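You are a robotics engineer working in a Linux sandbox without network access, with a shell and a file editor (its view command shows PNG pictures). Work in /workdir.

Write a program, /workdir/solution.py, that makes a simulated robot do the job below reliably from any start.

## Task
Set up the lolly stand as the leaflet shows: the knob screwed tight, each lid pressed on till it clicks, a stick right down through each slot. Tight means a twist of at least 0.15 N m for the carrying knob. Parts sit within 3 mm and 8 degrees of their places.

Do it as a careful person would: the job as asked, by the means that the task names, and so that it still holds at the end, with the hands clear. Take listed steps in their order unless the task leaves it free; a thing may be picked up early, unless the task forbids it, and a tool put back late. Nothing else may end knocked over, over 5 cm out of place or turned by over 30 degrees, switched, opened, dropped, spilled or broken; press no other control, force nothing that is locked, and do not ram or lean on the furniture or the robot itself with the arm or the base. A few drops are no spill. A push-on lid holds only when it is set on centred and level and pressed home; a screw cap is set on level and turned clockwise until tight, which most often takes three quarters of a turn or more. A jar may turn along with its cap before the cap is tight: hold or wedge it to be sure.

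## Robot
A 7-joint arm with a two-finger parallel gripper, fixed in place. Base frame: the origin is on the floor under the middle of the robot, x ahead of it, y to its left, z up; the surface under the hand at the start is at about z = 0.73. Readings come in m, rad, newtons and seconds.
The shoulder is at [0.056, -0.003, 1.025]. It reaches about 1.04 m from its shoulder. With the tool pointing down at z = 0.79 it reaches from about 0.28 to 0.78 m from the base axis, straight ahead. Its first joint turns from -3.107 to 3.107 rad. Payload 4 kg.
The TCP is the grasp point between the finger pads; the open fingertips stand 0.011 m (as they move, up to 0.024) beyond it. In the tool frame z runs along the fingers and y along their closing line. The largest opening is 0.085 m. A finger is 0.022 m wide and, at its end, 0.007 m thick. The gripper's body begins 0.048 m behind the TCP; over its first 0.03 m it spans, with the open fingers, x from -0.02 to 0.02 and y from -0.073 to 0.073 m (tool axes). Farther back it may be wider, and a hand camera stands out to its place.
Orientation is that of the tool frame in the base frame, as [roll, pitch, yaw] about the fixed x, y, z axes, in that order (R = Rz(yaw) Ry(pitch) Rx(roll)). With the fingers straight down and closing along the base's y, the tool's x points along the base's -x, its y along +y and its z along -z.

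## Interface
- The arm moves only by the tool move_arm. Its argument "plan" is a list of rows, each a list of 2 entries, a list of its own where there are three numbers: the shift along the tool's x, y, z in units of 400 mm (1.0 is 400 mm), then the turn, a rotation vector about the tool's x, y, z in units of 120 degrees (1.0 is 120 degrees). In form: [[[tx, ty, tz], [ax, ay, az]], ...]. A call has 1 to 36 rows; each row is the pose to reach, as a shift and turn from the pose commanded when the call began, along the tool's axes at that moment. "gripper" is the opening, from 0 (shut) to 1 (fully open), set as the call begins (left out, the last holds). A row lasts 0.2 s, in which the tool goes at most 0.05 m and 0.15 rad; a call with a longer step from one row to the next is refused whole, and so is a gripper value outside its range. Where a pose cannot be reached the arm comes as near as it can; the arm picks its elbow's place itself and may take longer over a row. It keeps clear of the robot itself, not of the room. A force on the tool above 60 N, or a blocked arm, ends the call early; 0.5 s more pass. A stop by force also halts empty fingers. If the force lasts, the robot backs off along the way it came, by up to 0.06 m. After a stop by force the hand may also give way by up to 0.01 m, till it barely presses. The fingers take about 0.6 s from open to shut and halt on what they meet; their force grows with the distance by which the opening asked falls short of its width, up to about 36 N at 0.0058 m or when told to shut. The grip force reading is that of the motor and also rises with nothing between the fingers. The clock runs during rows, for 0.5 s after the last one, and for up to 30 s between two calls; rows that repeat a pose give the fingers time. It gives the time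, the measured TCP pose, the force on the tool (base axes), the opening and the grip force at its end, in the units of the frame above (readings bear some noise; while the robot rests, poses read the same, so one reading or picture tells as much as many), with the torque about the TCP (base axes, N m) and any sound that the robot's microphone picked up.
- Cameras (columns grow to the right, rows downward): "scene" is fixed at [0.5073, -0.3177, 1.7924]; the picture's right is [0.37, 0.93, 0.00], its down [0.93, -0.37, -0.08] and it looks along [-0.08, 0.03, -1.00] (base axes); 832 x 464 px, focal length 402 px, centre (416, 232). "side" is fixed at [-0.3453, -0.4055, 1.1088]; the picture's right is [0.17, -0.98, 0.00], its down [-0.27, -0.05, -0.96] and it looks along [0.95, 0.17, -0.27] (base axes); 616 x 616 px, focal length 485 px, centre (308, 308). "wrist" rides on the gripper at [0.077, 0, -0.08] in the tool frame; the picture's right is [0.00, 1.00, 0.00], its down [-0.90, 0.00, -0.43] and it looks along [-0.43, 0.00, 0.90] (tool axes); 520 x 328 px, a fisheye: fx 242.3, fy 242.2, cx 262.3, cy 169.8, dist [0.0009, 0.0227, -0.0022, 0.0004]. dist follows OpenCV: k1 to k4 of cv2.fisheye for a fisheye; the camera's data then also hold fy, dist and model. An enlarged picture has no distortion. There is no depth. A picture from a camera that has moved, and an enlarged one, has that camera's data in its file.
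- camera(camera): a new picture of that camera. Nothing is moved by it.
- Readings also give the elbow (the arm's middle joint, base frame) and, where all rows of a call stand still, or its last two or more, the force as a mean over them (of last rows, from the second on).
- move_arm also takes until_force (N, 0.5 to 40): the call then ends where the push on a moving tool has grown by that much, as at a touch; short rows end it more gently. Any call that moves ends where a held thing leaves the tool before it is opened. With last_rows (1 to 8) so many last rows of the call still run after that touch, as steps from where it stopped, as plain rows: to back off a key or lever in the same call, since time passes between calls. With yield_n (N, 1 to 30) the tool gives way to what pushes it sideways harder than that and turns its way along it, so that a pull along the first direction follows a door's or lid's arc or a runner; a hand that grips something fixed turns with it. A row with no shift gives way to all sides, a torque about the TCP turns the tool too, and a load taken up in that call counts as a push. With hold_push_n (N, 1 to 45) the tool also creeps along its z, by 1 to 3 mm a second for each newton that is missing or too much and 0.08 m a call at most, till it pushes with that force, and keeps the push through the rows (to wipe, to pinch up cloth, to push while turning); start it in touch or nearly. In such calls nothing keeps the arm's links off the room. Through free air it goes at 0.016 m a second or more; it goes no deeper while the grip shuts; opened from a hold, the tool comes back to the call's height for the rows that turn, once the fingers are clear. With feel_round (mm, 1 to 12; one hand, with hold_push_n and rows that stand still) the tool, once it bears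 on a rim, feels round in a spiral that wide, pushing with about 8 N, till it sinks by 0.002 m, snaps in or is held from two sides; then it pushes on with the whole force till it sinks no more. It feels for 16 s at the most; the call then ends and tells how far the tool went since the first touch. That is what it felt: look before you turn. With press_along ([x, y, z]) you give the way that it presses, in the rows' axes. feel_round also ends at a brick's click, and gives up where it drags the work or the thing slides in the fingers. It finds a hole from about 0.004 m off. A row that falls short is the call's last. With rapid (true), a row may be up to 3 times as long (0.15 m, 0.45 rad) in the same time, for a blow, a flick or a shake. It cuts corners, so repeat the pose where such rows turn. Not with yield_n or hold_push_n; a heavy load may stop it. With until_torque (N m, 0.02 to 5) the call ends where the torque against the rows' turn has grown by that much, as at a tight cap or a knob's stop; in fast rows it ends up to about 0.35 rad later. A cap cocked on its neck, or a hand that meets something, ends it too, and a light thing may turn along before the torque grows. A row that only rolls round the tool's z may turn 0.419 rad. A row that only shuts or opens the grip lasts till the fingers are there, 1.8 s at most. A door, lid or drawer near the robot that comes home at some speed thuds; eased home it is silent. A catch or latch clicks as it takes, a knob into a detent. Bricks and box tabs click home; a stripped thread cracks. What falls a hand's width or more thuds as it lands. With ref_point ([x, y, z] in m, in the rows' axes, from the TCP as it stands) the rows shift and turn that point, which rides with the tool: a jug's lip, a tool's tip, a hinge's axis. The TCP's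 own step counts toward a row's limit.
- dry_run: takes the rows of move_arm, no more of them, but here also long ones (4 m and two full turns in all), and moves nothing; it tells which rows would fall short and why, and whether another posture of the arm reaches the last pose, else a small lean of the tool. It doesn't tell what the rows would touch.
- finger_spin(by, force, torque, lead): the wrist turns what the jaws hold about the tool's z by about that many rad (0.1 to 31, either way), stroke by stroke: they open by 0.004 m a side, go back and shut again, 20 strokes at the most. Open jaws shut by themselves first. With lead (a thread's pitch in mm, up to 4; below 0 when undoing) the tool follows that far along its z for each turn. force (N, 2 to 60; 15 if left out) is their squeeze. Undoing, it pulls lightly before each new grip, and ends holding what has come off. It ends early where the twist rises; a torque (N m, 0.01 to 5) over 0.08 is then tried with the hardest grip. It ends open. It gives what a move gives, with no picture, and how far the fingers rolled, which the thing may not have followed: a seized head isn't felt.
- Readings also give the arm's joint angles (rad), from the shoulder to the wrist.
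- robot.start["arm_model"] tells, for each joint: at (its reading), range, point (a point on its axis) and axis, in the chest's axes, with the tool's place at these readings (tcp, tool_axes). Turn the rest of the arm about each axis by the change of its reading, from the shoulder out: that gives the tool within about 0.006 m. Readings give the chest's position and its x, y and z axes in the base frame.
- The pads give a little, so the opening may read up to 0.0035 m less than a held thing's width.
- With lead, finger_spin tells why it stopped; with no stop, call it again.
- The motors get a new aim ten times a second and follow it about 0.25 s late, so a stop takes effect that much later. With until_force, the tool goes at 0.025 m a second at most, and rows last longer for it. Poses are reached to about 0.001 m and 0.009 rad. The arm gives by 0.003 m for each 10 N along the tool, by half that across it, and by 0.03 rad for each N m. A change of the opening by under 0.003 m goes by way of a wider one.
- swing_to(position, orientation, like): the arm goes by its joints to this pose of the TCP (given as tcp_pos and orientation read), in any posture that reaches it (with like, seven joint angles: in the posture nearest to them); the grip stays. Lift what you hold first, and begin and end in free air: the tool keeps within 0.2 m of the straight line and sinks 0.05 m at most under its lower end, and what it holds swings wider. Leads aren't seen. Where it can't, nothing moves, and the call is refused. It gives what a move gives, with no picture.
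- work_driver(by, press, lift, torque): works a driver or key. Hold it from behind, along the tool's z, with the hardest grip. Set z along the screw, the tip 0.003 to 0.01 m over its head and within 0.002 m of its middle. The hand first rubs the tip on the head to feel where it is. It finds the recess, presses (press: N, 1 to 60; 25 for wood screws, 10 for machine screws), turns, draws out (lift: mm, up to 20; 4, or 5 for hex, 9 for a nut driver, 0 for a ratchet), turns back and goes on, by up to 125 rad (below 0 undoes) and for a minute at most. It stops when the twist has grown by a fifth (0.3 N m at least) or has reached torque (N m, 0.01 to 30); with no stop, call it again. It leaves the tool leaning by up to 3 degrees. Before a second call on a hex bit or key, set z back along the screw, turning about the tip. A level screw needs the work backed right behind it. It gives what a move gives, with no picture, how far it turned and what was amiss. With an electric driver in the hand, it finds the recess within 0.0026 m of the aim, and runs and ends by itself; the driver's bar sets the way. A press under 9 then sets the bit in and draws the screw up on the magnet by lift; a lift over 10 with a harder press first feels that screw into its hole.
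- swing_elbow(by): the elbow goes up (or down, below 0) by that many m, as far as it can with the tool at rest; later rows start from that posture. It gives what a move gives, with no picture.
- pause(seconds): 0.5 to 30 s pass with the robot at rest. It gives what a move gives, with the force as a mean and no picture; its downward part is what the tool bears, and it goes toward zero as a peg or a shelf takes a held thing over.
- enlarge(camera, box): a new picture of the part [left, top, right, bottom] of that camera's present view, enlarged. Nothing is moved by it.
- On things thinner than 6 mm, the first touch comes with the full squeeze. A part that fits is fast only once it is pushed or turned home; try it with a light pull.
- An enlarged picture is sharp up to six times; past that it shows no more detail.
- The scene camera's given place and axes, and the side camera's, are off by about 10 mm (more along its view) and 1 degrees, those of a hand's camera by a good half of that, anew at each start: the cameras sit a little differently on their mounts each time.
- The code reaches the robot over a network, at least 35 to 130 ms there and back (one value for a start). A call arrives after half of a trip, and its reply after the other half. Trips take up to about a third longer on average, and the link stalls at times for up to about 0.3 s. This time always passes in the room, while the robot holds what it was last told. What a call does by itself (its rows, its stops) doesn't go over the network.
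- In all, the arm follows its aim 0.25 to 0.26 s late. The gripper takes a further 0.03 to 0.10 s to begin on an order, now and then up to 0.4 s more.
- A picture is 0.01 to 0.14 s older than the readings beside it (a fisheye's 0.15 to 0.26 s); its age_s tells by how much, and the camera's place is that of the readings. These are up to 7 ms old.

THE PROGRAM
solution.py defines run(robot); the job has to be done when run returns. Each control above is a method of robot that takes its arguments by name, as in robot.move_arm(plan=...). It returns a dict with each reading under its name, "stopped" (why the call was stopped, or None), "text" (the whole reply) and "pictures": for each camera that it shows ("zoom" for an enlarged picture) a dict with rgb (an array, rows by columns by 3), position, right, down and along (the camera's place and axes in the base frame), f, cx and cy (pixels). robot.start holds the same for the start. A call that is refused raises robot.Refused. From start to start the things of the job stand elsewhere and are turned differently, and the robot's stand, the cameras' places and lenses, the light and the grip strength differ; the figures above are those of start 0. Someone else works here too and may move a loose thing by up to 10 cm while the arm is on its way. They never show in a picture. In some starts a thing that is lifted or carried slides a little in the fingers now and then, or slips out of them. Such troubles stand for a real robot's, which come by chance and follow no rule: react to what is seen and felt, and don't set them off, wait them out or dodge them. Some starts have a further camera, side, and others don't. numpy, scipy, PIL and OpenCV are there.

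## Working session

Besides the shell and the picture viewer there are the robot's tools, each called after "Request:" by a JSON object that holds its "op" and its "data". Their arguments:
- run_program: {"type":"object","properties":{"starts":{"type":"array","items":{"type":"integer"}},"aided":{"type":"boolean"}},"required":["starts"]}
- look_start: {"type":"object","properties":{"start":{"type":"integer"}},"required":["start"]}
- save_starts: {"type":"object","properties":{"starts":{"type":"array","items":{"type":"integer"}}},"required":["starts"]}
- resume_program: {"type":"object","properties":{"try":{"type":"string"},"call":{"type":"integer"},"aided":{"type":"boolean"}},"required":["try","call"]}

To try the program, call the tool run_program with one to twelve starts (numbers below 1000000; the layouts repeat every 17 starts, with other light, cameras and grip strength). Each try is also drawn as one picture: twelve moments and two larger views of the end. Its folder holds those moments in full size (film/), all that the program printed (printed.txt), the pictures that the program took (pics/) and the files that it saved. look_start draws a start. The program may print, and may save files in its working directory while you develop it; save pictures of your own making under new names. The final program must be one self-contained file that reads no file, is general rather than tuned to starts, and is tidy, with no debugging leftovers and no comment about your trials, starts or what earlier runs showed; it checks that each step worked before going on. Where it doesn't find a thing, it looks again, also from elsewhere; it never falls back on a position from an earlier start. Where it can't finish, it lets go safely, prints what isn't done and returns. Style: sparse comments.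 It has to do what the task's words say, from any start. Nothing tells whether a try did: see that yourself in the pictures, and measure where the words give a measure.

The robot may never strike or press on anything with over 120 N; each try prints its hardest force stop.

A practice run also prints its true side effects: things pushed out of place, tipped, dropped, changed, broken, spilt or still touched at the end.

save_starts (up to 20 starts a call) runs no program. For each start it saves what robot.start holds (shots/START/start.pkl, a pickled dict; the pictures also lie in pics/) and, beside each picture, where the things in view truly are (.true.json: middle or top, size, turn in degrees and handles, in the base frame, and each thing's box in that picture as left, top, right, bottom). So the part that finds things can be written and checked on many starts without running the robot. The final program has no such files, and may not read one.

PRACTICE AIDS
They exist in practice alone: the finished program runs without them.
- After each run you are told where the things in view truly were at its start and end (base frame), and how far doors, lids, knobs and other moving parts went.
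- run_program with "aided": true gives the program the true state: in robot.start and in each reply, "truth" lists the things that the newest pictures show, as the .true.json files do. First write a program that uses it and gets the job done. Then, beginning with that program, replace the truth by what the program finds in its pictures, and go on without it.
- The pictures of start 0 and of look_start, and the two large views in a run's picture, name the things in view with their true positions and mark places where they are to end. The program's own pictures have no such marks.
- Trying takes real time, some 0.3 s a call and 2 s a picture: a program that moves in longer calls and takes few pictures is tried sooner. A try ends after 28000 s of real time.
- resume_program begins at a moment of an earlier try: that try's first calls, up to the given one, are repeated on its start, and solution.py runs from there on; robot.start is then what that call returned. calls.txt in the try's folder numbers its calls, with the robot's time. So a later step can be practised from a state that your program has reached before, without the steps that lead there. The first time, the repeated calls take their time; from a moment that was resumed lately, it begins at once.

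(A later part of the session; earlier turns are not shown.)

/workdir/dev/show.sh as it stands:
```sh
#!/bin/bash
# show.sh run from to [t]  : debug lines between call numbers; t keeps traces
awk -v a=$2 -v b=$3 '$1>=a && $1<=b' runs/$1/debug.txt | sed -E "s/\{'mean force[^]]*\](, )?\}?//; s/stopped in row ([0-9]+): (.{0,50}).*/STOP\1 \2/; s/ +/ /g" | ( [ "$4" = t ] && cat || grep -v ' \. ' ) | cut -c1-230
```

```bash
cd /workdir && ls runs && dev/show.sh 011_start18 0 352 | cut -c1-170 | grep -v "^ *[0-9]* [0-9.]* \(lid\|mould\|knob\) \[" | head -330
```

```text
002_start4
003_start4
004_start4
005_start4
006_start4
007_start4
008_start4
009_start0
009_start1
009_start10
009_start11
009_start12
009_start2
009_start3
009_start5
009_start6
009_start7
009_start8
009_start9
010_start18
010_start23
011_start18
011_start23
012_start18
 4 17.7 holder score 0.6397
 15 34.5 holder score 0.6397
 15 34.5 holder score 0.6135
 15 34.5 holder score 0.6178
 15 34.5 holder score 0.596
 15 34.5 rough 4 [-0.0055 0.0032 -0.0007 -0.0132 0.0013 0.0077] 0.7323 0.0002
 15 34.5 calibrated [-0.0053 0.0024 0.0004 -0.0141 0.0001 0.0073] 0.7313 0.159
 15 34.5 leaflet 0.6064 [0.7947 0.0129 0.7313] 0.0327
 15 34.5 walls [(0.58, array([0.7047, 0.3873]), 1.5685466247131716), (0.19, array([ 1.0404, -0.3038]), -1.9395651717954308)]
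 21 51.8 base score 0.5673 0.5588
 21 51.8 rack score 0.9401 0.6538
 21 51.8 missing []
 21 51.8 vs truth holder [-0.6 -0.5 1.3] yaw -0.0 tilt 0.0 0
 21 51.8 vs truth lid [-0.5 0.7 1.3] yaw 88.0 tilt 0.0 0
 21 51.8 vs truth knob [0. 0.1 1.3] yaw tilt 0.0 0
 21 51.8 vs truth mould [ 0.1 -0.7 1.8] yaw tilt 0.0 0
 21 51.8 vs truth mould [-0. -1.2 1.8] yaw tilt 0.0 0
 21 51.8 vs truth mould [ 0.1 -1.8 1.8] yaw tilt 0.0 0
 21 51.8 vs truth mould [-1. -1.3 1.8] yaw tilt 0.0 0
 21 51.8 vs truth mould [-0.4 -1.1 1.8] yaw tilt 0.0 0
 21 51.8 vs truth mould [-0.7 -2.5 1.8] yaw tilt 0.0 0
 21 51.8 vs truth base [-0.6 -0.6 1. ] yaw 30.0 tilt 0.0 0
 21 51.8 vs truth stick [ 0. -2.7 1.3] yaw -0.3 tilt 0.0 1
 21 51.8 vs truth stick [ 0.1 -2.6 1.3] yaw -0.3 tilt 0.0 1
 21 51.8 vs truth stick [ 0.2 -0.5 1.3] yaw -0.3 tilt 0.0 1
 21 51.8 vs truth stick [ 0.2 -2.3 1.3] yaw -0.3 tilt 0.0 1
 21 51.8 vs truth stick [ 0.3 -0.2 1.3] yaw -0.3 tilt 0.0 1
 21 51.8 vs truth stick [ 0.4 -3.1 1.3] yaw -0.3 tilt 0.0 1
 24 62.0 post 0.271
 24 62.0 stand share 1.0
 24 62.0 vs truth base [-0.4 0.1 1. ] yaw -1.7 tilt 0.0 0
 24 62.0 grip holder [0.7244 0.2495 0.7313] tilt 0.12 heading 0.5235 cost 0.4131 0.2424
 26 66.3 located holder share 0.96 shift [ 0.2 1.2 -0. ] turn [-0. -0. 0.]
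 26 66.3 vs truth holder [-0.4 0.6 1.3] yaw 0.0 tilt 0.0 0
 29 69.3 located holder share 0.94 shift [ 0.1 -0.3 -0. ] turn [-0. -0. 0.]
 29 69.3 vs truth holder [-0.3 0.3 1.3] yaw 0.0 tilt 0.0 0
 30 71.1 gripped 0.0338
 30 71.1 seat costs [0.1234]
 32 74.6 in hand holder share 0.86 shift [ 0. -0.2 0.3] turn [ 0. -0.2 -0. ]
 32 74.6 vs truth holder [-0.8 0.1 1.4] yaw 0.4 tilt 0.1 0
 32 74.6 vs truth holder [-0.7 0.3 1.1] yaw 0.4 tilt 0.2 0
 32 74.6 stand share 0.76 shift [-0.5 -0.4 0. ] turn [-0. -0. -0.]
 32 74.6 vs truth base [-0.9 -0.3 1. ] yaw -1.7 tilt 0.0 0
 34 79.9 touch True [1.5103 1.0562 0.2389]
 37 82.7 seated holder share 0.85 shift [1. 0.7 0. ] turn [-0. 0. 0.1]
 37 82.7 vs truth holder [ 0.2 -0.6 0.8] yaw 0.4 tilt 0.0 0
 39 85.0 holder score 0.3149
 39 85.0 stand share 0.8472
 39 85.0 vs truth base [-0.2 0.4 1. ] yaw -3.2 tilt 0.0 0
 39 85.0 vs truth holder [-0.2 -0.6 0.8] yaw 0.4 tilt 0.0 0
 39 85.0 grip knob [ 0.381 -0.0529 0.7313] tilt 0 heading -0.1309 cost 0.0812 0.0407
 41 88.5 located knob share 0.94 shift [ 0.2 -0. 0. ] turn [-0. 0. -0.]
 41 88.5 vs truth knob [0.2 0.1 1.3] yaw tilt 0.0 0
 44 91.4 located knob share 0.88 shift [0. 0.2 0. ] turn [-0. -0. 0.]
 44 91.4 vs truth knob [0.3 0.4 1.3] yaw tilt 0.0 0
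 45 93.2 gripped 0.0319
 45 93.2 seat costs [0.0407]
 47 96.7 in hand knob share 0.74 shift [-0.4 -0.3 0.5] turn [0.1 0.5 0. ]
 47 96.7 vs truth knob [ 0.1 -0.7 1.8] yaw tilt 0.4 0
 47 96.7 vs truth knob [-0.6 -0.5 1.4] yaw tilt 0.8 0
 47 96.7 stand share 0.78 shift [ 0.2 -0.1 0. ] turn [-0. -0. 0.]
 47 96.7 vs truth base [0. 0.3 1. ] yaw -3.2 tilt 0.0 0
 49 100.3 touch True [ 0.2016 -0.3616 -0.392 ]
 79 342.9 twists [-0.01, 0.13999999999999999, 0.08, 0.1, 0.049999999999999996, 0.13, 0.07, 0.13999999999999999, 0.21, 0.22999999999999998, 0.13999999999999999, 0.16, 0.08
 98 377.5 twists [0.075, 0.255, 0.135, 0.185, 0.215, 0.195, 0.095, 0.235, 0.11499999999999999, 0.245, 0.08499999999999999, 0.415, 0.375]
102 381.2 seated knob share 0.85 shift [2.2 0.7 0. ] turn [ 0. -0. -0.]
102 381.2 vs truth knob [-0.8 0. 0.8] yaw tilt 0.0 0
104 384.8 holder score 0.316
104 384.8 stand share 0.8364
104 384.8 vs truth base [-0.2 0.2 1. ] yaw -0.2 tilt 0.0 0
104 384.8 vs truth holder [-0.2 -0.8 0.8] yaw 0.0 tilt 0.0 0
104 384.8 vs truth knob [-0.4 0.3 0.8] yaw tilt 0.0 0
104 384.8 grip mould [ 0.8031 -0.3058 0.7313] tilt 0.38 heading -0.3927 cost 1.2619 0.6853
106 391.9 located mould share 0.93 shift [-0.1 1.4 -0. ] turn [ 0. -0. 0.]
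106 391.9 vs truth mould [-0. -0.4 1.8] yaw tilt 0.0 0
109 394.8 located mould share 0.92 shift [ 0.2 0.2 -0. ] turn [ 0. -0. 0.]
109 394.8 vs truth mould [ 0.1 -0.3 1.8] yaw tilt 0.0 0
110 396.7 gripped 0.036
110 396.7 seat costs [0.4762 0.3337 0.3069 0.3076 0.3059 0.4292]
112 401.5 in hand mould share 0.77 shift [ 0.7 -0.2 0.9] turn [0. 0.8 0. ]
112 401.5 vs truth mould [-0.5 -0.7 0.9] yaw tilt 0.3 0
112 401.5 vs truth mould [-0.2 -0.3 0.3] yaw tilt 1.0 0
112 401.5 stand share 0.80 shift [-0.1 0.3 -0. ] turn [0. 0. 0.1]
112 401.5 vs truth holder [-0.2 -0.4 0.8] yaw 0.1 tilt 0.0 0
114 407.5 touch True [ 1.0205 -0.1403 0.5183]
117 410.3 seated mould share 0.92 shift [ 0.9 -0.5 0. ] turn [ 0. -0. -0.]
117 410.3 vs truth mould [ 0.3 -0.6 1.3] yaw tilt 0.0 0
117 410.3 grip mould [ 0.6883 -0.3515 0.7313] tilt 0.12 heading -1.0472 cost 0.7897 0.3966
119 416.9 located mould share 0.81 shift [ 0.5 2.1 -0. ] turn [0. 0. 0.]
119 416.9 vs truth mould [-0.2 -0.4 1.8] yaw tilt 0.0 0
122 419.9 located mould share 0.66 shift [ 0.1 -0.3 -0. ] turn [-0. 0. 0.]
122 419.9 vs truth mould [-0. -0.7 1.8] yaw tilt 0.0 0
123 421.7 gripped 0.0367
123 421.7 seat costs [0.2117 0.2473 0.2117 0.2114 0.2117]
125 426.2 in hand mould share 0.63 shift [-1.1 -0.1 2. ] turn [0. 0.1 0. ]
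125 426.2 vs truth mould [-0.1 -0.3 1.4] yaw tilt 0.2 0
125 426.2 vs truth mould [-1.1 -0.2 -0.7] yaw tilt 0.1 0
125 426.2 SLID
125 426.2 stand share 0.87 shift [-0. -0.1 -0. ] turn [ 0. -0. -0.3]
125 426.2 vs truth holder [-0.3 -0.5 0.8] yaw -0.1 tilt 0.0 0
127 432.4 touch True [ 0.5904 0.0451 -1.5861]
130 435.2 seated mould share 0.72 shift [ 1.1 -0.2 0. ] turn [ 0. -0. -0.]
130 435.2 vs truth mould [0.1 0.2 1.3] yaw tilt 0.0 0
130 435.2 grip mould [ 0.7361 -0.0257 0.7313] tilt 0 heading -0.6545 cost 0.4357 0.2755
132 440.8 located mould share 0.87 shift [-0.1 0.5 0. ] turn [0. 0. 0.]
132 440.8 vs truth mould [ 0. -0.2 1.8] yaw tilt 0.0 0
135 443.9 located mould share 0.81 shift [ 0.1 0.2 -0. ] turn [ 0. 0. -0.]
135 443.9 vs truth mould [ 0.1 -0. 1.8] yaw tilt 0.0 0
136 445.9 gripped 0.0356
136 445.9 seat costs [0.3394 0.3531 0.3677 0.339 ]
138 449.0 in hand mould share 0.58 shift [-1.2 -0.2 1.7] turn [0. 0. 0.]
138 449.0 vs truth mould [-0.1 -0.8 1.7] yaw tilt 0.3 0
138 449.0 vs truth mould [-1.3 -0.6 -0.1] yaw tilt 0.3 0
138 449.0 SLID
138 449.0 stand share 0.55 shift [ 0.1 -0. 0. ] turn [-0. 0. -0.1]
138 449.0 vs truth holder [-0.2 -0.6 0.8] yaw -0.2 tilt 0.0 0
140 455.3 touch True [-0.4066 -0.3648 -1.0935]
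143 458.1 seated mould share 0.77 shift [ 0.3 -0.3 -0. ] turn [0. 0. 0.]
143 458.1 vs truth mould [ 0.2 -0.5 1.3] yaw tilt 0.0 0
143 458.1 grip mould [ 0.5866 -0.1971 0.7313] tilt 0 heading -0.3927 cost 0.3216 0.2813
145 462.6 located mould share 0.84 shift [ 0.1 1.6 -0. ] turn [-0. 0. 0.]
145 462.6 vs truth mould [-0.3 0.4 1.8] yaw tilt 0.0 0
148 465.6 located mould share 0.70 shift [ 0. -0. -0.] turn [ 0. 0. -0.]
148 465.6 vs truth mould [-0.2 0.4 1.8] yaw tilt 0.0 0
149 467.4 gripped 0.0367
149 467.4 seat costs [0.413 0.4214 0.4366]
151 471.2 in hand mould share 0.63 shift [-0.7 -0.2 0.4] turn [ 0. -0.3 0. ]
151 471.2 vs truth mould [ 0.1 -0.7 1.6] yaw tilt 0.0 0
151 471.2 vs truth mould [-0.4 -0.7 1.2] yaw tilt 0.4 0
151 471.2 stand share 0.64 shift [-0.5 -0.5 -0. ] turn [-0. 0. 0.]
151 471.2 vs truth holder [-0.7 -1. 0.8] yaw -0.2 tilt 0.0 0
153 477.3 touch True [1.9473 0.2764 0.4458]
156 480.0 seated mould share 0.86 shift [ 1.2 0.4 -0. ] turn [-0. 0. 0.]
156 480.0 vs truth mould [-0.7 0.4 1.3] yaw tilt 0.0 0
156 480.0 grip mould [ 0.45 -0.2233 0.7313] tilt 0 heading -0.5236 cost 0.3441 0.3039
158 485.2 located mould share 0.80 shift [ 0.5 0.9 -0. ] turn [0. 0. 0.]
158 485.2 vs truth mould [-0.5 -0.4 1.8] yaw tilt 0.0 0
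161 488.2 located mould share 0.70 shift [ 0.3 -0.1 -0. ] turn [ 0. 0. -0.]
161 488.2 vs truth mould [-0.2 -0.5 1.8] yaw tilt 0.0 0
162 490.0 gripped 0.0368
162 490.0 seat costs [0.3777 0.3513]
164 494.0 in hand mould share 0.66 shift [-0.9 -0.2 1.8] turn [ 0. 0.2 -0. ]
164 494.0 vs truth mould [ 0.1 -0.8 1.3] yaw tilt 0.1 0
164 494.0 vs truth mould [-0.6 -0. -0.4] yaw tilt 0.2 0
164 494.0 stand share 0.86 shift [ 0.6 -0.4 0. ] turn [ 0. 0. -0.3]
164 494.0 vs truth holder [-0.1 -1.5 0.8] yaw -0.4 tilt 0.0 0
166 500.2 touch True [0.2922 0.2043 0.3946]
169 503.0 seated mould share 0.85 shift [ 0. 0.3 -0. ] turn [-0. -0. -0.]
169 503.0 vs truth mould [ 0.1 -0.4 1.3] yaw tilt 0.0 0
169 503.0 grip mould [ 0.502 -0.1452 0.7313] tilt 0 heading -0.2618 cost 0.4266 0.3861
171 506.4 located mould share 0.82 shift [ 0.4 0.7 -0. ] turn [ 0. 0. -0.]
171 506.4 vs truth mould [ 0.4 -0.6 1.8] yaw tilt 0.0 0
174 509.4 located mould share 0.76 shift [-0.1 0.2 -0. ] turn [-0. -0. 0.]
174 509.4 vs truth mould [ 0.3 -0.4 1.8] yaw tilt 0.0 0
175 511.2 gripped 0.037
175 511.2 seat costs [0.4023]
177 516.7 in hand mould share 0.66 shift [-0.8 -0.2 1. ] turn [ 0. 0. -0.]
177 516.7 vs truth mould [ 0.1 -0.4 1. ] yaw tilt 0.1 0
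177 516.7 vs truth mould [-0.2 -1.1 -0. ] yaw tilt 0.1 0
177 516.7 stand share 0.63 shift [-0.3 -0.2 0. ] turn [-0. 0. 0.4]
177 516.7 vs truth holder [-0.3 -1.7 0.8] yaw -0.1 tilt 0.0 0
179 523.3 touch True [0.9695 0.7123 0.3066]
182 526.0 seated mould share 0.81 shift [0. 0.1 0. ] turn [-0. -0. 0.]
182 526.0 vs truth mould [-0.8 0.1 1.3] yaw tilt 0.0 0
182 526.0 grip lid [0.5599 0.3179 0.7313] tilt 0 heading -0.0 cost 0.5747 0.2229
184 532.6 slot 0.3153
184 532.6 located lid share 0.95 shift [ 0.3 -0.1 -0. ] turn [-0. 0. 48.8]
184 532.6 grip lid [0.5602 0.3178 0.7313] tilt 0 heading -1.2435 cost 0.6797 0.3718
186 537.9 slot 0.3237
186 537.9 located lid share 0.94 shift [-0.1 -0.5 0. ] turn [0. 0. 0.4]
189 541.0 slot 0.3276
189 541.0 located lid share 0.90 shift [0. 0.3 0. ] turn [0. 0. 0.3]
190 542.9 gripped 0.044
190 542.9 seat costs [0.3806 inf inf inf inf 0.3334]
192 549.1 in hand lid share 0.97 shift [-1.2 -0.2 1.3] turn [ 0. -2.9 0. ]
192 549.1 stand share 0.59 shift [ 0. -0.1 0. ] turn [-0. 0. -0.1]
192 549.1 host mould share 0.59 shift [ 0.2 0.4 -0. ] turn [-0. 0. -0.]
192 549.1 vs truth mould [-0.6 0.4 1.3] yaw tilt 0.0 0
194 553.8 touch True [0.2582 0.5885 0.2364]
197 556.5 seated lid share 0.95 shift [-0.8 -0.1 -0. ] turn [-0. 0. 0.2]
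197 556.5 grip lid [0.3282 0.1192 0.7313] tilt 0 heading -0.0 cost 0.4683 0.3013
199 563.1 slot 0.3098
199 563.1 located lid share 0.98 shift [1.8 0.1 0. ] turn [ -0. -0. -37.7]
199 563.1 grip lid [0.33 0.1194 0.7313] tilt 0 heading -0.6585 cost 0.513 0.3013
201 567.2 slot 0.4867
201 567.2 located lid share 0.93 shift [ 0.2 -0.4 -0. ] turn [-0. -0. -1.]
204 570.3 slot 0.4398
204 570.3 located lid share 0.96 shift [-0. 0.2 -0. ] turn [ 0. -0. 0.1]
205 572.1 gripped 0.0441
205 572.1 seat costs [ inf 0.2918 inf 0.5238 inf]
207 575.9 in hand lid share 0.95 shift [-0.5 -0.2 0.9] turn [ 0. -2. -0.]
207 575.9 stand share 0.85 shift [ 0.4 1.1 -0. ] turn [0. 0. 0.]
207 575.9 host mould share 0.65 shift [-0.1 0.2 -0. ] turn [ 0. 0. -0.]
207 575.9 vs truth mould [0.1 0.3 1.3] yaw tilt 0.0 0
209 580.6 touch True [0.657 1.0766 0.1918]
212 583.4 seated lid share 0.93 shift [-0.1 0.7 -0. ] turn [0. 0. 0.6]
212 583.4 grip lid [0.4554 0.0213 0.7313] tilt 0 heading -1.0472 cost 0.4399 0.3386
214 589.8 slot 0.3341
214 589.8 located lid share 0.95 shift [ 0.6 -0.3 -0. ] turn [ -0. -0. -88.]
214 589.8 grip lid [0.456 0.021 0.7313] tilt 0 heading 0.5582 cost 0.4034 0.3386
216 595.2 slot 0.3894
216 595.2 located lid share 0.93 shift [-0.2 0.8 -0. ] turn [-0. -0. 0.2]
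219 598.5 slot 0.2818
219 598.5 located lid share 0.96 shift [ 0.3 -0.3 -0. ] turn [ 0. -0. 0.7]
220 600.4 gripped 0.0442
220 600.4 seat costs [ inf 0.4827 inf 0.9511]
222 605.2 in hand lid share 0.84 shift [-0.5 -0.2 0.6] turn [ 0. -1.3 -0. ]
222 605.2 stand share 0.61 shift [-0. 0.2 -0. ] turn [0. 0. 0.1]
222 605.2 host mould share 0.69 shift [ 0.2 -0.3 0. ] turn [ 0. 0. -0.]
222 605.2 vs truth mould [0.4 0.5 1.3] yaw tilt 0.0 0
224 609.9 touch True [1.3468 0.0066 0.1057]
227 612.7 seated lid share 0.94 shift [ 1.2 0.1 -0. ] turn [-0. -0. -0.2]
227 612.7 grip lid [0.4735 0.2737 0.7313] tilt 0 heading 0.0 cost 0.8796 0.8042
229 619.1 slot 0.3494
229 619.1 located lid share 0.98 shift [ 0.5 -0.2 0. ] turn [ 0. -0. -88.2]
229 619.1 vs truth lid [0. 0.5 1.3] yaw -0.2 tilt 0.0 0
229 619.1 grip lid [0.474 0.2735 0.7313] tilt 0 heading 1.6014 cost 0.9988 0.8042
231 624.3 slot 0.4214
231 624.3 located lid share 0.96 shift [-0.6 -0. -0. ] turn [ 0. -0. 0.5]
231 624.3 vs truth lid [-0.6 0.5 1.3] yaw 0.3 tilt 0.0 0
234 627.4 slot 0.351
234 627.4 located lid share 0.90 shift [-0.2 -0. -0. ] turn [ 0. -0. -0.1]
234 627.4 vs truth lid [-0.8 0.5 1.3] yaw 0.2 tilt 0.0 0
235 629.3 gripped 0.0439
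235 629.3 seat costs [ inf 0.6226 inf]
237 633.3 in hand lid share 0.97 shift [-0.7 -0.2 0.8] turn [ 0. -1.6 0. ]
237 633.3 vs truth lid [ 0.1 -0.3 1. ] yaw 0.2 tilt 0.1 0
237 633.3 vs truth lid [-0.3 -0.3 0.1] yaw 0.2 tilt 1.5 0
237 633.3 stand share 0.53 shift [-0. -0.2 -0. ] turn [-0. 0. -0.2]
237 633.3 host mould share 0.61 shift [-0.2 -0.1 0. ] turn [-0. 0. 0.]
237 633.3 vs truth mould [-0.5 0.8 1.3] yaw tilt 0.0 0
239 638.3 touch True [0.8886 0.5067 0.0169]
242 641.1 seated lid share 0.90 shift [ 0.3 0.6 -0. ] turn [0. 0. 0.2]
242 641.1 vs truth lid [-0.3 0.4 1.3] yaw -0.0 tilt 0.0 0
242 641.1 grip lid [0.5477 0.2097 0.7313] tilt 0 heading 1.0472 cost 0.9658 0.8983
244 645.4 slot 0.3346
244 645.4 located lid share 0.94 shift [-0. 0.4 -0. ] turn [ 0. 0. 84.5]
244 645.4 grip lid [0.5477 0.21 0.7313] tilt 0 heading -0.619 cost 0.995 0.8983
246 650.5 slot 0.3473
246 650.5 located lid share 0.93 shift [ 0.6 -0.6 -0. ] turn [-0. -0. 0.2]
249 653.5 slot 0.3468
249 653.5 located lid share 0.93 shift [-0.1 0. -0. ] turn [-0. -0. -0.1]
250 655.4 gripped 0.0438
250 655.4 seat costs [0.8557 inf]
252 661.6 in hand lid share 1.00 shift [-0.9 -0.2 1. ] turn [ 0. -2. -0.]
252 661.6 stand share 0.78 shift [ 0.1 0.1 -0. ] turn [ 0. -0. 0.2]
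252 661.6 host mould share 0.73 shift [ 0.1 0.3 -0. ] turn [-0. 0. -0.]
252 661.6 vs truth mould [-0. -0.3 1.3] yaw tilt 0.0 0
254 666.5 touch True [-0.5255 1.3426 -0.2525]
257 669.3 seated lid share 0.89 shift [-1.3 0.6 -0. ] turn [ 0. -0. 0.2]
257 669.3 grip lid [0.4765 0.1638 0.7313] tilt -0.45 heading 0.9163 cost 1.4943 0.9748
259 674.4 slot 0.4096
259 674.4 located lid share 0.92 shift [ 0.1 0.5 -0. ] turn [ 0. 0. 85.8]
259 674.4 grip lid [0.4765 0.1643 0.7313] tilt 0 heading 0.4499 cost 1.4714 1.4287
261 677.6 slot 0.2878
261 677.6 located lid share 0.95 shift [ 0.2 -0.2 -0. ] turn [-0. -0. 0.2]
264 680.8 slot 0.2445
264 680.8 located lid share 0.93 shift [ 0. 0.1 -0. ] turn [-0. -0. 1.6]
265 682.8 gripped 0.0441
265 682.8 seat costs [2.2843]
268 689.5 in hand lid share 0.92 shift [-1. -0.1 0.9] turn [ 0. -2.4 0. ]
268 689.5 stand share 0.56 shift [ 0.2 -1.1 -0. ] turn [ 0. -0. 0.]
268 689.5 host mould share 0.62 shift [-0.3 0.1 0. ] turn [-0. -0. -0.]
268 689.5 vs truth mould [-0.8 -0.7 1.3] yaw tilt 0.0 0
270 694.5 touch True [-0.1763 0.2448 -0.3886]
273 697.5 seated lid share 0.92 shift [-0.5 -0.3 0. ] turn [ -0. -0. -10.1]
273 697.5 grip stick [ 0.7124 -0.2661 0.7393] tilt 0.12 heading -0.0917 cost 0.9887 0.2161
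275 704.1 located stick share 0.24 shift [-0.9 0.3 -0. ] turn [ 0. -0. -0.7]
275 704.1 vs truth stick [-0.6 -2.8 1.3] yaw -1.0 tilt 0.0 1
278 707.2 located stick share 0.27 shift [-1.3 0.5 -0. ] turn [ 0. 0. -0.6]
278 707.2 vs truth stick [-1.9 -2.3 1.3] yaw -1.5 tilt 0.0 1
279 709.2 gripped 0.0021
279 709.2 seat costs [0.1519 0.0928 0.1591 0.0886 0.0957 0.0827]
281 713.5 in hand stick share 0.72 shift [3.2 0. 0.2] turn [-0. 2.9 -0. ]
281 713.5 vs truth stick [-2.9 0. 1.1] yaw -1.2 tilt 0.1 0
281 713.5 vs truth stick [-2.6 0.1 1.3] yaw -1.2 tilt 2.9 0
281 713.5 stand share 0.59 shift [ 0.7 0.6 -0. ] turn [ 0. 0. -0.4]
281 713.5 host lid share 0.79 shift [-0. -0.2 0. ] turn [-0. 0. -0.]
283 722.0 touch True [ 0.3653 1.7649 -0.4001]
286 724.8 seated stick share 0.40 shift [-2.4 0.2 0. ] turn [ 0. -0. 0.7]
286 724.8 vs truth stick [-4. -1.4 1.3] yaw 0.2 tilt 0.3 0
286 724.8 grip stick [ 0.7138 -0.2336 0.7393] tilt 0.12 heading -0.1138 cost 0.8857 0.2214
288 728.8 located stick share 0.42 shift [ 1.1 -0.3 -0. ] turn [-0. 0. 1.]
288 728.8 vs truth stick [-0.1 0.1 1.3] yaw -0.5 tilt 0.0 0
291 732.0 located stick share 0.45 shift [ 0. -0. -0.] turn [-0. 0. -0.]
291 732.0 vs truth stick [-0.1 0.1 1.3] yaw -0.5 tilt 0.0 0
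292 733.9 gripped 0.0022
292 733.9 seat costs [0.17 0.098 0.1691 0.0941 0.1009]
294 738.0 in hand stick share 0.73 shift [1.7 0. 0.1] turn [-0. 1.7 -0. ]
294 738.0 vs truth stick [0.2 0.3 1.5] yaw -0.4 tilt 0.1 0
294 738.0 vs truth stick [0.1 0.3 1.6] yaw -0.4 tilt 1.7 0
294 738.0 stand share 0.45 shift [-0.6 0.8 -0. ] turn [0. 0. 0.2]
294 738.0 host lid share 0.85 shift [-0.1 -0.2 0. ] turn [0. 0. 0.]
294 738.0 vs truth lid [-0.5 0.1 1.3] yaw -0.0 tilt 0.2 0
296 746.9 touch True [ 0.6087 0.2084 -0.1356]
299 749.6 seated stick share 0.44 shift [-1.9 -2.1 0. ] turn [ 0. -0. 0.9]
299 749.6 vs truth stick [-1.4 -0.9 1.3] yaw 0.9 tilt 0.3 1
299 749.6 grip stick [ 0.718 -0.202 0.7393] tilt 0.12 heading -0.0963 cost 0.8764 0.2255
301 752.7 located stick share 0.37 shift [-0.1 -0.2 -0. ] turn [-0. 0. -0.2]
301 752.7 vs truth stick [-0.1 -0.2 1.3] yaw -0.7 tilt 0.0 0
304 755.9 located stick share 0.41 shift [ 0. 0.4 -0. ] turn [-0. 0. 0.2]
304 755.9 vs truth stick [-0.1 0.2 1.3] yaw -0.5 tilt 0.0 0
305 757.8 gripped 0.0022
305 757.8 seat costs [0.16 0.0948 0.1615 0.0976]
307 761.0 in hand stick share 0.72 shift [1.8 0. 0.1] turn [-0. 1.6 -0. ]
307 761.0 vs truth stick [-0.4 -0.2 0.9] yaw 0.2 tilt 0.4 1
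307 761.0 vs truth stick [-0.3 -0.1 1. ] yaw 0.2 tilt 1.6 1
307 761.0 stand share 0.54 shift [1. 0.2 0. ] turn [-0. -0. -0.4]
307 761.0 host lid share 0.81 shift [-0.6 -0.4 0. ] turn [-0. 0. -0.]
309 769.7 touch True [-1.3732 2.8623 0.5427]
312 772.5 seated stick share 0.04 shift [ 7.4 6.2 -0. ] turn [-0. 0. -2.1]
312 772.5 vs truth stick [8.5 7. 1.3] yaw -2.1 tilt 0.4 3
312 772.5 grip stick [ 0.7272 -0.1063 0.7393] tilt 0.12 heading -0.0967 cost 0.877 0.2281
314 775.2 located stick share 0.44 shift [-0.2 -0.3 -0. ] turn [ 0. 0. -0.]
314 775.2 vs truth stick [-0. -0.6 1.3] yaw 0.4 tilt 0.0 0
317 778.3 located stick share 0.33 shift [ 0.1 0.4 -0. ] turn [0. 0. 0.]
317 778.3 vs truth stick [ 0. -0.2 1.3] yaw 0.5 tilt 0.0 0
318 780.3 gripped 0.0022
318 780.3 seat costs [0.1679 0.1789 0.1019]
320 782.9 in hand stick share 0.86 shift [ 0.4 0. -0.1] turn [-0. 2.1 -0. ]
320 782.9 vs truth stick [-0.2 0.3 1.3] yaw -0.0 tilt 0.2 0
320 782.9 vs truth stick [-1.7 -0.4 1.4] yaw -0.0 tilt 1.9 0
320 782.9 stand share 0.52 shift [-0.4 0.2 -0. ] turn [-0. 0. 0.2]
320 782.9 host lid share 0.79 shift [ 0.2 -0.1 -0. ] turn [ 0. 0. -0.]
322 791.7 touch True [ 0.4558 -0.3968 -0.3043]
325 794.5 seated stick share 0.48 shift [-1.3 -1.3 0. ] turn [ 0. -0. 0.6]
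325 794.5 vs truth stick [-1.2 -0.1 1.3] yaw 0.4 tilt 0.8 0
325 794.5 grip stick [ 0.7208 -0.1699 0.7393] tilt 0 heading -0.0968 cost 0.9469 0.15
327 797.3 located stick share 0.51 shift [-0. -0.3 -0. ] turn [0. 0. 0.]
327 797.3 vs truth stick [-0.2 -0.2 1.3] yaw -0.5 tilt 0.0 0
```

```bash
cd /workdir && dev/show.sh 011_start18 257 273 t | cut -c1-250; dev/show.sh 011_start18 327 400 | cut -c1-150; ls runs/011_start18 runs/011_start18/film; ls runs/011_start18/pics | tail -60 | tr '\n' ' '
```

```text
257 669.3 seated lid share 0.89 shift [-1.3 0.6 -0. ] turn [ 0. -0. 0.2]
257 669.3 grip lid [0.4765 0.1638 0.7313] tilt -0.45 heading 0.9163 cost 1.4943 0.9748
258 674.4 . 16 {'gripper': 0.6352941176470588} [0.4796 0.1705 0.7861] d [-0.4 2.1 -1. ] F [0.8, -0.3, -0.5] M -0.03 w 0.0545 j [ 0.4 0.9 -0.1 1.4 0.3 1.3 0.3] 
259 674.4 slot 0.4096
259 674.4 located lid share 0.92 shift [ 0.1 0.5 -0. ] turn [ 0. 0. 85.8]
259 674.4 grip lid [0.4765 0.1643 0.7313] tilt 0 heading 0.4499 cost 1.4714 1.4287
260 677.6 . 9 {'gripper': 0.6352941176470588} [0.4769 0.1644 0.7854] d [0.4 0.1 1. ] F [-0.5, 0.2, 0.3] M 0.03 w 0.0545 j [ 0.3 0.7 -0.1 1.8 0.1 0.6 -0. ] 
261 677.6 slot 0.2878
261 677.6 located lid share 0.95 shift [ 0.2 -0.2 -0. ] turn [-0. -0. 0.2]
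262 679.9 . 5 {'until_force': 5} [0.4772 0.1651 0.7537] d [ 0.5 1. -0.7] F [0.0, 0.7, 0.5] M 0.03 w 0.0545 j [ 0.3 0.8 -0.1 1.8 0.1 0.5 -0. ] 
263 680.8 . 1 {} [0.4773 0.1652 0.754 ] d [ 0.6 1.1 -0.4] F [-0.4, -0.8, -0.2] M -0.01 w 0.0545 j [ 0.3 0.8 -0.1 1.8 0.1 0.5 -0. ] 
264 680.8 slot 0.2445
264 680.8 located lid share 0.93 shift [ 0. 0.1 -0. ] turn [-0. -0. 1.6]
265 682.8 . 4 {'gripper': 0.0} [0.4773 0.1652 0.754 ] d [ 0.6 0.3 -0.1] F [0.8, -0.1, 0.7] M 0.01 w 0.0441 j [ 0.3 0.8 -0.1 1.8 0.1 0.5 -0. ] 
265 682.8 gripped 0.0441
265 682.8 seat costs [2.2843]
266 688.0 . 22 {} [0.5692 0.0611 0.8672] d [ 2.1 -0.4 -0.4] F [0.0, 0.6, -0.5] M 0.01 w 0.0437 j [-0.3 0.8 -0.6 1.5 0.5 1. 2. ] 
267 689.5 . elbow [ 0.0213 -0.1107 -0.0236] [0.5689 0.0617 0.8668] d [ 1.8 0.2 -0.8] F [-0.2, -0.1, 0.2] M 0.0 w 0.0437 j [-0.1 0.7 -0.3 1.5 0.2 1. 2.2] {'out of reach, approached as far as the arm can': 'row 1'}
268 689.5 in hand lid share 0.92 shift [-1. -0.1 0.9] turn [ 0. -2.4 0. ]
268 689.5 stand share 0.56 shift [ 0.2 -1.1 -0. ] turn [ 0. -0. 0.]
268 689.5 host mould share 0.62 shift [-0.3 0.1 0. ] turn [-0. -0. -0.]
268 689.5 vs truth mould [-0.8 -0.7 1.3] yaw tilt 0.0 0
269 692.4 . 5 {} [0.5669 0.0602 0.8436] d [-0.1 -0.4 0. ] F [0.0, 0.3, 0.6] M 0.0 w 0.0437 j [-0.1 0.7 -0.3 1.6 0.2 0.9 2.2] 
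270 694.5 . 7 {'until_force': 4} [0.5668 0.0608 0.8267] d [-0.2 0.2 4.6] F [-0.5, 0.0, 1.2] M -0.04 w 0.0437 j [-0.1 0.7 -0.3 1.6 0.3 0.9 2.2] STOP7 the force on the tool changed by as much as was as
270 694.5 touch True [-0.1763 0.2448 -0.3886]
271 696.3 . 4 {'gripper': 0.6352941176470588} [0.5669 0.0609 0.8268] d [0.1 0.1 0.1] F [0.9, -0.4, 0.4] M -0.02 w 0.0536 j [-0.1 0.7 -0.3 1.6 0.2 0.9 2.2] 
272 697.5 . 3 {} [0.5675 0.0611 0.8622] d [0.7 0.3 0.5] F [-0.7, -1.1, -0.3] M 0.0 w 0.0536 j [-0.1 0.7 -0.3 1.5 0.2 1. 2.2] 
273 697.5 seated lid share 0.92 shift [-0.5 -0.3 0. ] turn [ -0. -0. -10.1]
273 697.5 grip stick [ 0.7124 -0.2661 0.7393] tilt 0.12 heading -0.0917 cost 0.9887 0.2161
327 797.3 located stick share 0.51 shift [-0. -0.3 -0. ] turn [0. 0. 0.]
327 797.3 vs truth stick [-0.2 -0.2 1.3] yaw -0.5 tilt 0.0 0
330 800.2 located stick share 0.57 shift [ 0.1 0.1 -0. ] turn [-0. 0. 0.1]
330 800.2 vs truth stick [-0.1 -0.2 1.3] yaw -0.5 tilt 0.0 0
331 802.0 gripped 0.0018
331 802.0 seat costs [0.1239 0.1275]
333 805.9 in hand stick share 0.82 shift [ 2.5 0.1 -0.1] turn [-0. 2.3 -0. ]
333 805.9 vs truth stick [-0.8 0.1 1.5] yaw -0.3 tilt 0.3 0
333 805.9 vs truth stick [-0.6 0.1 1.6] yaw -0.3 tilt 2.0 0
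333 805.9 stand share 0.49 shift [-0.2 -0.5 -0. ] turn [ 0. -0. -0.1]
333 805.9 host lid share 0.70 shift [ 0.2 -0.8 0. ] turn [ 0. 0. -0.]
335 814.9 touch True [ 1.2055 0.831 -0.0644]
338 817.8 seated stick share 0.44 shift [-2.4 -1.4 0. ] turn [ 0. -0. 1.2]
338 817.8 vs truth stick [-2.9 -1.2 1.3] yaw 0.8 tilt 1.3 0
338 817.8 grip stick [ 0.724 -0.1383 0.7393] tilt 0 heading -0.0958 cost 0.424 0.1562
340 821.3 located stick share 0.57 shift [-0.3 0.1 -0. ] turn [0. 0. 0.]
340 821.3 vs truth stick [-0.3 -0.3 1.3] yaw -0.5 tilt 0.0 0
343 824.3 located stick share 0.64 shift [ 0.2 0.3 -0. ] turn [ 0. -0. 0.]
343 824.3 vs truth stick [-0.2 0.1 1.3] yaw -0.4 tilt 0.0 0
344 826.1 gripped 0.0019
344 826.1 seat costs [0.1336]
346 828.7 in hand stick share 0.88 shift [ 0.9 0. -0. ] turn [-0. 2.2 -0. ]
346 828.7 vs truth stick [0.1 0.1 1.1] yaw 0.0 tilt 0.4 1
346 828.7 vs truth stick [-1.1 -0.5 1.1] yaw 0.0 tilt 2.5 1
346 828.7 stand share 0.48 shift [-0.1 0.2 -0. ] turn [0. 0. 0.]
346 828.7 host lid share 0.85 shift [-0.1 1. 0. ] turn [ 0. 0. -0.]
348 837.7 touch True [ 0.9486 -0.2554 -0.533 ]
351 840.5 seated stick share 0.48 shift [-2.4 -1.3 0. ] turn [ 0. -0. 1.2]
351 840.5 vs truth stick [-2.3 -0.7 1.2] yaw 0.5 tilt 2.3 0
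352 842.3 cpu 80.36
runs/011_start18:
calls.txt
debug.txt
film
film.png
pics
printed.txt
snaps.pkl
solution.py

runs/011_start18/film:
00_0s.png
01_24s.png
02_62s.png
03_80s.png
04_97s.png
05_295s.png
06_355s.png
07_441s.png
08_517s.png
09_610s.png
10_755s.png
11_842s.png
288_zoom.json 288_zoom.png 290_zoom.json 290_zoom.png 292_zoom.json 292_zoom.png 296_zoom.json 296_zoom.png 300_zoom.json 300_zoom.png 305_zoom.json 305_zoom.png 307_zoom.json 307_zoom.png 310_zoom.json 310_zoom.png 313_zoom.json 313_zoom.png 319_zoom.json 319_zoom.png 321_zoom.json 321_zoom.png 324_zoom.json 324_zoom.png 327_zoom.json 327_zoom.png 332_zoom.json 332_zoom.png 334_zoom.json 334_zoom.png 338_zoom.json 338_zoom.png 341_zoom.json 341_zoom.png 346_zoom.json 346_zoom.png 348_zoom.json 348_zoom.png 351_zoom.json 351_zoom.png 354_zoom.json 354_zoom.png 359_zoom.json 359_zoom.png 362_zoom.json 362_zoom.png 365_zoom.json 365_zoom.png 368_zoom.json 368_zoom.png 373_zoom.json 373_zoom.png 375_zoom.json 375_zoom.png 378_zoom.json 378_zoom.png 381_zoom.json 381_zoom.png 387_zoom.json 387_zoom.png 
```

```bash
cd /workdir && dev/show.sh 011_start23 20 75 t | cut -c1-220
```

```text
 20 54.0 . 13 {} [0.5476 0.4645 0.9833] d [-0.4 -1.3 2.1] F [0.1, -0.1, 0.2] M 0.0 w 0.0847 j [ 0.7 0.6 -0.1 1.5 0.1 0.5 -0.1] 
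 21 54.0 missing ['mould']
 22 57.8 . 7 {} [0.5033 0.4087 0.9882] d [-1.4 1.3 -0. ] F [0.1, -0.1, 0.0] M -0.02 w 0.0847 j [ 0.8 0.5 0.1 1.4 0.1 0.8 -0.4] 
 23 57.8 missing ['mould']
 24 63.2 . 13 {} [0.8142 0.2625 0.9797] d [-0.7 -0.6 -1. ] F [0.8, -0.8, -0.3] M 0.02 w 0.0847 j [ 0.5 0.9 0.2 1. 0. 0.7 -0.3] 
 25 63.2 missing ['mould']
 26 67.8 . 8 {} [0.7505 0.3664 0.9801] d [-1.1 -0.3 0.2] F [0.9, 0.1, 0.4] M 0.01 w 0.0847 j [ 0.5 0.8 -0. 1.2 0. 0.5 -0. ] 
 27 67.8 missing ['mould']
 28 72.6 . 7 {} [0.6487 0.387 0.9817] d [ 0.7 -2.4 0.1] F [-0.2, -0.4, -0.5] M -0.01 w 0.0847 j [ 0.6 0.6 0. 1.3 0.1 0.6 -0.2] 
 29 72.6 missing ['mould']
 29 72.6 vs truth holder [-0.2 0.1 1. ] yaw 0.4 tilt 0.0 0
 29 72.6 vs truth lid [0.1 0. 1. ] yaw 22.0 tilt 0.0 0
 29 72.6 vs truth knob [ 0.2 -0.7 1. ] yaw tilt 0.0 0
 29 72.6 vs truth mould [ 1.4 -2.2 1.5] yaw tilt 0.0 0
 29 72.6 vs truth mould [ 1.3 -1.9 1.5] yaw tilt 0.0 0
 29 72.6 vs truth mould [ 0.2 -1. 1.5] yaw tilt 0.0 0
 29 72.6 vs truth mould [-0.4 -0.4 1.5] yaw tilt 0.0 0
 29 72.6 vs truth mould [ 0.5 -0.3 1.5] yaw tilt 0.0 0
 29 72.6 vs truth base [0.1 0.4 0.8] yaw 3.0 tilt 0.0 0
 29 72.6 vs truth stick [ 1.2 -1.4 1. ] yaw 0.6 tilt 0.0 1
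 29 72.6 vs truth stick [ 0.5 -1.1 1. ] yaw 0.6 tilt 0.0 1
 29 72.6 vs truth stick [1.9 1.3 1. ] yaw 0.6 tilt 0.0 1
 29 72.6 vs truth stick [ 1.2 -1.4 1. ] yaw 0.6 tilt 0.0 1
 29 72.6 vs truth stick [1.5 1. 1. ] yaw 0.6 tilt 0.0 1
 29 72.6 vs truth stick [ 0.9 -1.7 1. ] yaw 0.6 tilt 0.0 1
 30 77.7 . 7 {} [0.635 0.3804 0.8913] d [-0.6 -0.3 -2.2] F [0.5, 0.0, 0.4] M -0.02 w 0.0847 j [ 0.6 0.7 0. 1.4 0.1 0.5 -0.1] 
 32 77.7 post 0.1807
 32 77.7 stand share 0.9259
 32 77.7 vs truth base [-0.3 0.5 0.8] yaw -3.9 tilt 0.0 0
 32 77.7 grip holder [0.7308 0.5531 0.731 ] tilt 0.62 heading 0.7917 cost 1.5041 0.8089
 33 81.1 . 11 {'gripper': 0.5647058823529412} [0.7235 0.5465 0.7927] d [-1.4 -0.6 0.4] F [-0.3, 0.3, -0.1] M 0.0 w 0.0479 j [ 0.6 1.2 -0.1 0.8 0.1 0.5 0.1] 
 34 81.1 located holder share 0.93 shift [ 0.2 -0.1 -0. ] turn [-0. 0. -0.]
 34 81.1 vs truth holder [0.1 0.1 1. ] yaw 0.4 tilt 0.0 0
 35 83.3 . 5 {'until_force': 5} [0.7242 0.5465 0.7626] d [-0.9 -0.5 0.3] F [-0.3, 0.4, -0.2] M 0.0 w 0.0479 j [ 0.6 1.3 -0.1 0.8 0.1 0.5 0.1] 
 36 84.1 . 1 {} [0.7242 0.5465 0.7626] d [-0.9 -0.5 0.3] F [-0.1, 0.1, -1.0] M 0.03 w 0.0479 j [ 0.6 1.3 -0.1 0.8 0.1 0.5 0.1] 
 37 84.1 located holder share 0.95 shift [-0.3 -0.3 -0. ] turn [-0. 0. -0.]
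 37 84.1 vs truth holder [-0.3 -0.2 1. ] yaw 0.3 tilt 0.0 0
 38 85.9 . 4 {'gripper': 0.0} [0.7242 0.5465 0.7627] d [-0.4 -0.4 -0.3] F [0.4, 0.3, 0.5] M -0.02 w 0.033 j [ 0.6 1.3 -0.1 0.8 0.1 0.5 0.1] 
 38 85.9 gripped 0.033
 38 85.9 seat costs [0.1894]
 39 90.0 . 17 {} [0.6206 0.3308 0.8882] d [0.7 0.1 1.7] F [0.3, 0.3, -0.9] M 0.01 w 0.033 j [ 1.2 0.9 0.7 1.4 0. 0.7 -1.2] 
 40 91.7 . elbow [-0.075 0.0792 -0.026 ] [0.6209 0.3307 0.8882] d [ 1. -0. 1.7] F [0.3, -0.7, -0.3] M -0.02 w 0.033 j [ 1. 0.8 0.4 1.4 0.4 0.8 -1.4] {'out of reach, approached as far as the arm can': 'row 1'}
 41 91.7 in hand holder share 0.95 shift [-0.2 -0.1 0.4] turn [ 0. 0. -0.]
 41 91.7 vs truth holder [0.4 1.2 1.5] yaw 0.4 tilt 0.3 0
 41 91.7 vs truth holder [0.5 1.2 1. ] yaw 0.4 tilt 0.3 0
 41 91.7 stand share 0.82 shift [-0.1 0.3 -0. ] turn [-0. -0. 0.]
 41 91.7 vs truth base [-0.3 0.8 0.8] yaw -3.9 tilt 0.0 0
 42 93.5 . 5 {} [0.6192 0.33 0.8608] d [-0.6 -1. -1.7] F [-0.2, -0.4, -1.2] M -0.01 w 0.033 j [ 1. 0.9 0.4 1.4 0.4 0.7 -1.5] 
 43 95.8 . 14 {'until_force': 4} [0.6195 0.3304 0.8365] d [-0.3 -0.6 22. ] F [-0.7, -0.4, 0.2] M -0.02 w 0.033 j [ 1. 0.9 0.4 1.4 0.4 0.6 -1.5] STOP9 the force on the tool changed by as much as was as
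 43 95.8 touch True [-0.3428 -0.5947 17.0482]
 43 95.8 SETBACK the holder has not gone down into its seat
 44 97.2 . 4 {} [0.6184 0.3313 0.8924] d [-1.1 0.9 -1.1] F [-0.2, -0.1, -0.3] M 0.03 w 0.033 j [ 1. 0.8 0.4 1.4 0.4 0.8 -1.4] 
 44 97.2 seat costs [0.1894]
 45 98.8 . 5 {} [0.6186 0.3316 0.8855] d [-1.2 0.6 -1. ] F [0.0, -0.4, -0.9] M 0.01 w 0.033 j [ 1. 0.8 0.4 1.4 0.4 0.7 -1.4] 
 46 98.8 in hand holder share 0.94 shift [-0.2 -0.1 0.4] turn [ 0. 0. -0.]
 46 98.8 vs truth holder [0.2 0.6 1.1] yaw -0.0 tilt 0.2 0
 46 98.8 vs truth holder [0.3 0.6 0.7] yaw 0.0 tilt 0.2 0
 46 98.8 stand share 0.75 shift [ 0.1 -0.2 -0. ] turn [-0. -0. 0.]
 46 98.8 vs truth base [-0.2 0.6 0.8] yaw -3.9 tilt 0.0 0
 47 100.5 . 5 {} [0.6204 0.3295 0.862 ] d [ 0.5 -1.2 -0.5] F [0.1, -0.8, -0.5] M -0.02 w 0.033 j [ 1. 0.9 0.4 1.4 0.4 0.7 -1.5] 
 48 103.0 . 14 {'until_force': 4} [0.6203 0.3301 0.8376] d [ 0.4 -0.6 23.1] F [-0.5, 0.6, 0.9] M 0.0 w 0.033 j [ 1. 0.9 0.4 1.4 0.4 0.6 -1.5] STOP9 the force on the tool changed by as much as was as
 48 103.0 touch True [ 0.3636 -0.6449 18.1483]
 48 103.0 SETBACK the holder has not gone down into its seat
 49 104.4 . 4 {} [0.6217 0.3299 0.895 ] d [ 1.4 -0.2 0.4] F [-0.1, 0.8, 0.4] M 0.05 w 0.033 j [ 1. 0.8 0.4 1.4 0.4 0.8 -1.4] 
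 49 104.4 seat costs [0.1894]
 50 106.0 . 5 {} [0.6218 0.3304 0.8869] d [ 1.9 -0.3 0.4] F [-0.4, -0.5, -0.8] M 0.01 w 0.033 j [ 1. 0.8 0.4 1.4 0.4 0.8 -1.4] 
 51 106.0 in hand holder share 0.92 shift [-0.2 -0.1 0.4] turn [ 0. -0. -0.]
 51 106.0 vs truth holder [0.4 0.7 1.5] yaw -0.0 tilt 0.1 0
 51 106.0 vs truth holder [0.4 0.7 1.1] yaw -0.0 tilt 0.1 0
 51 106.0 stand share 0.82 shift [-0.1 0. -0. ] turn [-0. -0. 0.]
 51 106.0 vs truth base [-0.3 0.6 0.8] yaw -3.9 tilt 0.0 0
 52 107.8 . 5 {} [0.6178 0.3295 0.8613] d [-2.1 -1.3 -1.2] F [-0.1, -0.4, -1.5] M 0.0 w 0.033 j [ 1. 0.9 0.4 1.4 0.4 0.7 -1.5] 
 53 111.1 . 14 {'until_force': 4} [0.6189 0.3304 0.8198] d [-1. -0.4 5.3] F [0.6, 0.3, -0.4] M -0.01 w 0.033 j [ 1. 0.9 0.4 1.4 0.4 0.6 -1.5] STOP14 the force on the tool changed by as much as was as
 53 111.1 touch True [-0.9595 -0.3699 0.3486]
 54 112.7 . 4 {'gripper': 0.5647058823529412} [0.6189 0.3304 0.8198] d [0. 0. 0.] F [0.6, -0.3, -0.2] M -0.01 w 0.0478 j [ 1. 0.9 0.4 1.4 0.4 0.6 -1.5] 
 55 113.8 . 3 {} [0.6185 0.3317 0.8552] d [-0.4 1.3 0.4] F [-0.1, 1.2, 0.0] M 0.04 w 0.0476 j [ 1. 0.9 0.4 1.4 0.4 0.7 -1.5] 
 56 113.8 seated holder share 0.93 shift [-0.3 0.1 -0. ] turn [-0. 0. -0.]
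 56 113.8 vs truth holder [0.3 0.7 0.5] yaw 0.1 tilt 0.0 0
 57 117.1 . 12 {} [0.6353 0.38 0.8922] d [ 0.1 -0.9 -1.3] F [0.9, 0.7, -0.7] M 0.03 w 0.0481 j [ 0.5 0.7 -0.2 1.4 0.4 0.5 -0.4] 
 58 117.1 holder score 0.2215
 58 117.1 stand share 0.9148
 58 117.1 vs truth base [-0.5 0.3 0.8] yaw -3.9 tilt 0.0 0
 58 117.1 vs truth holder [0.5 0.3 0.5] yaw 0.0 tilt 0.0 0
 58 117.1 grip knob [0.3722 0.3473 0.731 ] tilt 0 heading 1.5708 cost 0.5239 0.1263
 59 122.3 . 20 {'gripper': 0.5411764705882353} [0.3721 0.3468 0.8233] d [-0.1 -0.5 1.4] F [0.0, 0.8, 0.6] M 0.04 w 0.0458 j [ 0.5 0.7 -0.6 1.7 0.5 0.8 0.3] 
 60 123.7 . elbow [ 0.0837 -0.0702 -0.0211] [0.3731 0.347 0.8233] d [ 0.9 -0.3 1.4] F [-0.1, 1.0, 0.1] M 0.04 w 0.0458 j [ 0.6 0.7 -0.3 1.7 0.3 0.8 0.5] {'out of reach, approached as far as the arm can': 'row 1'}
 61 123.7 located knob share 0.89 shift [-0. 0.5 0. ] turn [ 0. 0. -0.]
 61 123.7 vs truth knob [ 0.1 -0.2 1. ] yaw tilt 0.0 0
 62 125.9 . 5 {'until_force': 5} [0.3706 0.3473 0.7907] d [-1.5 -0.5 -1.2] F [-0.2, 0.6, 0.2] M -0.02 w 0.0458 j [ 0.7 0.7 -0.3 1.8 0.3 0.7 0.5] 
 63 126.7 . 1 {} [0.3707 0.3474 0.791 ] d [-1.4 -0.4 -0.9] F [0.2, -1.4, -0.2] M 0.0 w 0.0458 j [ 0.7 0.7 -0.3 1.8 0.3 0.7 0.5] 
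 64 126.7 located knob share 0.87 shift [-0. -0.3 0. ] turn [ 0. 0. -0.]
 64 126.7 vs truth knob [ 0.1 -0.5 1. ] yaw tilt 0.0 0
 65 128.4 . 4 {'gripper': 0.0} [0.3709 0.3472 0.7913] d [-0. -0.4 0.3] F [0.2, -0.1, 2.4] M 0.0 w 0.0317 j [ 0.7 0.7 -0.3 1.8 0.3 0.7 0.5] 
 65 128.4 gripped 0.0317
 65 128.4 seat costs [0.0978]
 66 131.9 . 14 {} [0.6264 0.3279 0.9115] d [-0.9 0.4 -3.3] F [0.1, -0.3, 0.0] M 0.05 w 0.0317 j [ 0.5 1. -0.1 0.8 0.1 1.4 0.1] 
 67 131.9 in hand knob share 0.94 shift [ 0.9 -0.2 -0.6] turn [ 0.1 0. -0. ]
 67 131.9 vs truth knob [-0.1 0.2 1.8] yaw tilt 0.2 0
 67 131.9 vs truth knob [0.4 0.9 2.4] yaw tilt 0.2 0
 67 131.9 stand share 0.91 shift [ 0.1 0.4 -0. ] turn [-0. 0. 0.1]
 67 131.9 vs truth base [-0.5 0.7 0.8] yaw -3.8 tilt 0.0 0
 68 133.8 . 5 {} [0.627 0.3271 0.8917] d [-0.4 -0.8 0.9] F [0.7, -0.5, -0.1] M 0.0 w 0.0317 j [ 0.5 1. -0.1 0.8 0.1 1.4 0.1] 
 69 135.5 . 6 {'until_force': 4} [0.6272 0.3271 0.8776] d [-0.2 -0.8 4.8] F [0.2, -0.2, -0.7] M -0.01 w 0.0317 j [ 0.5 1. -0.1 0.8 0.1 1.3 0.1] STOP6 the force on the tool changed by as much as was as
 69 135.5 touch True [-0.2222 -0.7862 -0.2186]
 70 198.6 . spin {} [0.6264 0.3277 0.8753] d [0. 0. 0.] F [0.5, 0.0, 0.3] M -0.01 w 0.0473 j [ 0.7 1. 0.5 0.9 -0.4 1.4 -2.8] 'fingers rolled': 15.708, 'strokes': 6}
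 71 257.9 . spin {} [0.6264 0.3269 0.8733] d [0. 0. 0.] F [0.0, 1.3, 0.5] M 0.02 w 0.0473 j [ 0.7 1. 0.5 0.9 -0.4 1.4 -2.8] 'fingers rolled': 12.566, 'strokes': 5}
 72 313.5 . spin {} [0.6264 0.3279 0.8719] d [0. 0. 0.] F [-0.7, -0.1, 1.0] M 0.0 w 0.0473 j [ 0.6 1. 0.3 0.8 -0.2 1.4 -1.8] the twist at the wrist rose to the torque asked for 'fingers rolled': 8.762, 'strokes': 5}
 73 325.1 . spin {} [0.6264 0.3279 0.8721] d [0. 0. 0.] F [0.7, -0.1, -0.5] M 0.02 w 0.0473 j [ 0.6 1. 0.3 0.8 -0.2 1.4 -1.8] the twist at the wrist rose to the torque asked for 'fingers rolled': 0.017, 'strokes': 2}
 74 329.9 . 21 {'gripper': 0.5411764705882353} [0.6272 0.3278 0.8726] d [ 0.8 -0.1 0.5] F [-1.0, -1.2, -0.1] M 0.02 w 0.0462 j [ 0.5 1. -0.2 0.8 0.2 1.3 0.4] 
 75 331.5 . 4 {'gripper': 0.0} [0.6269 0.328 0.8728] d [0.5 0.1 0.7] F [0.0, 0.5, 0.4] M 0.01 w 0.0322 j [ 0.5 1. -0.2 0.8 0.2 1.3 0.4] 
```

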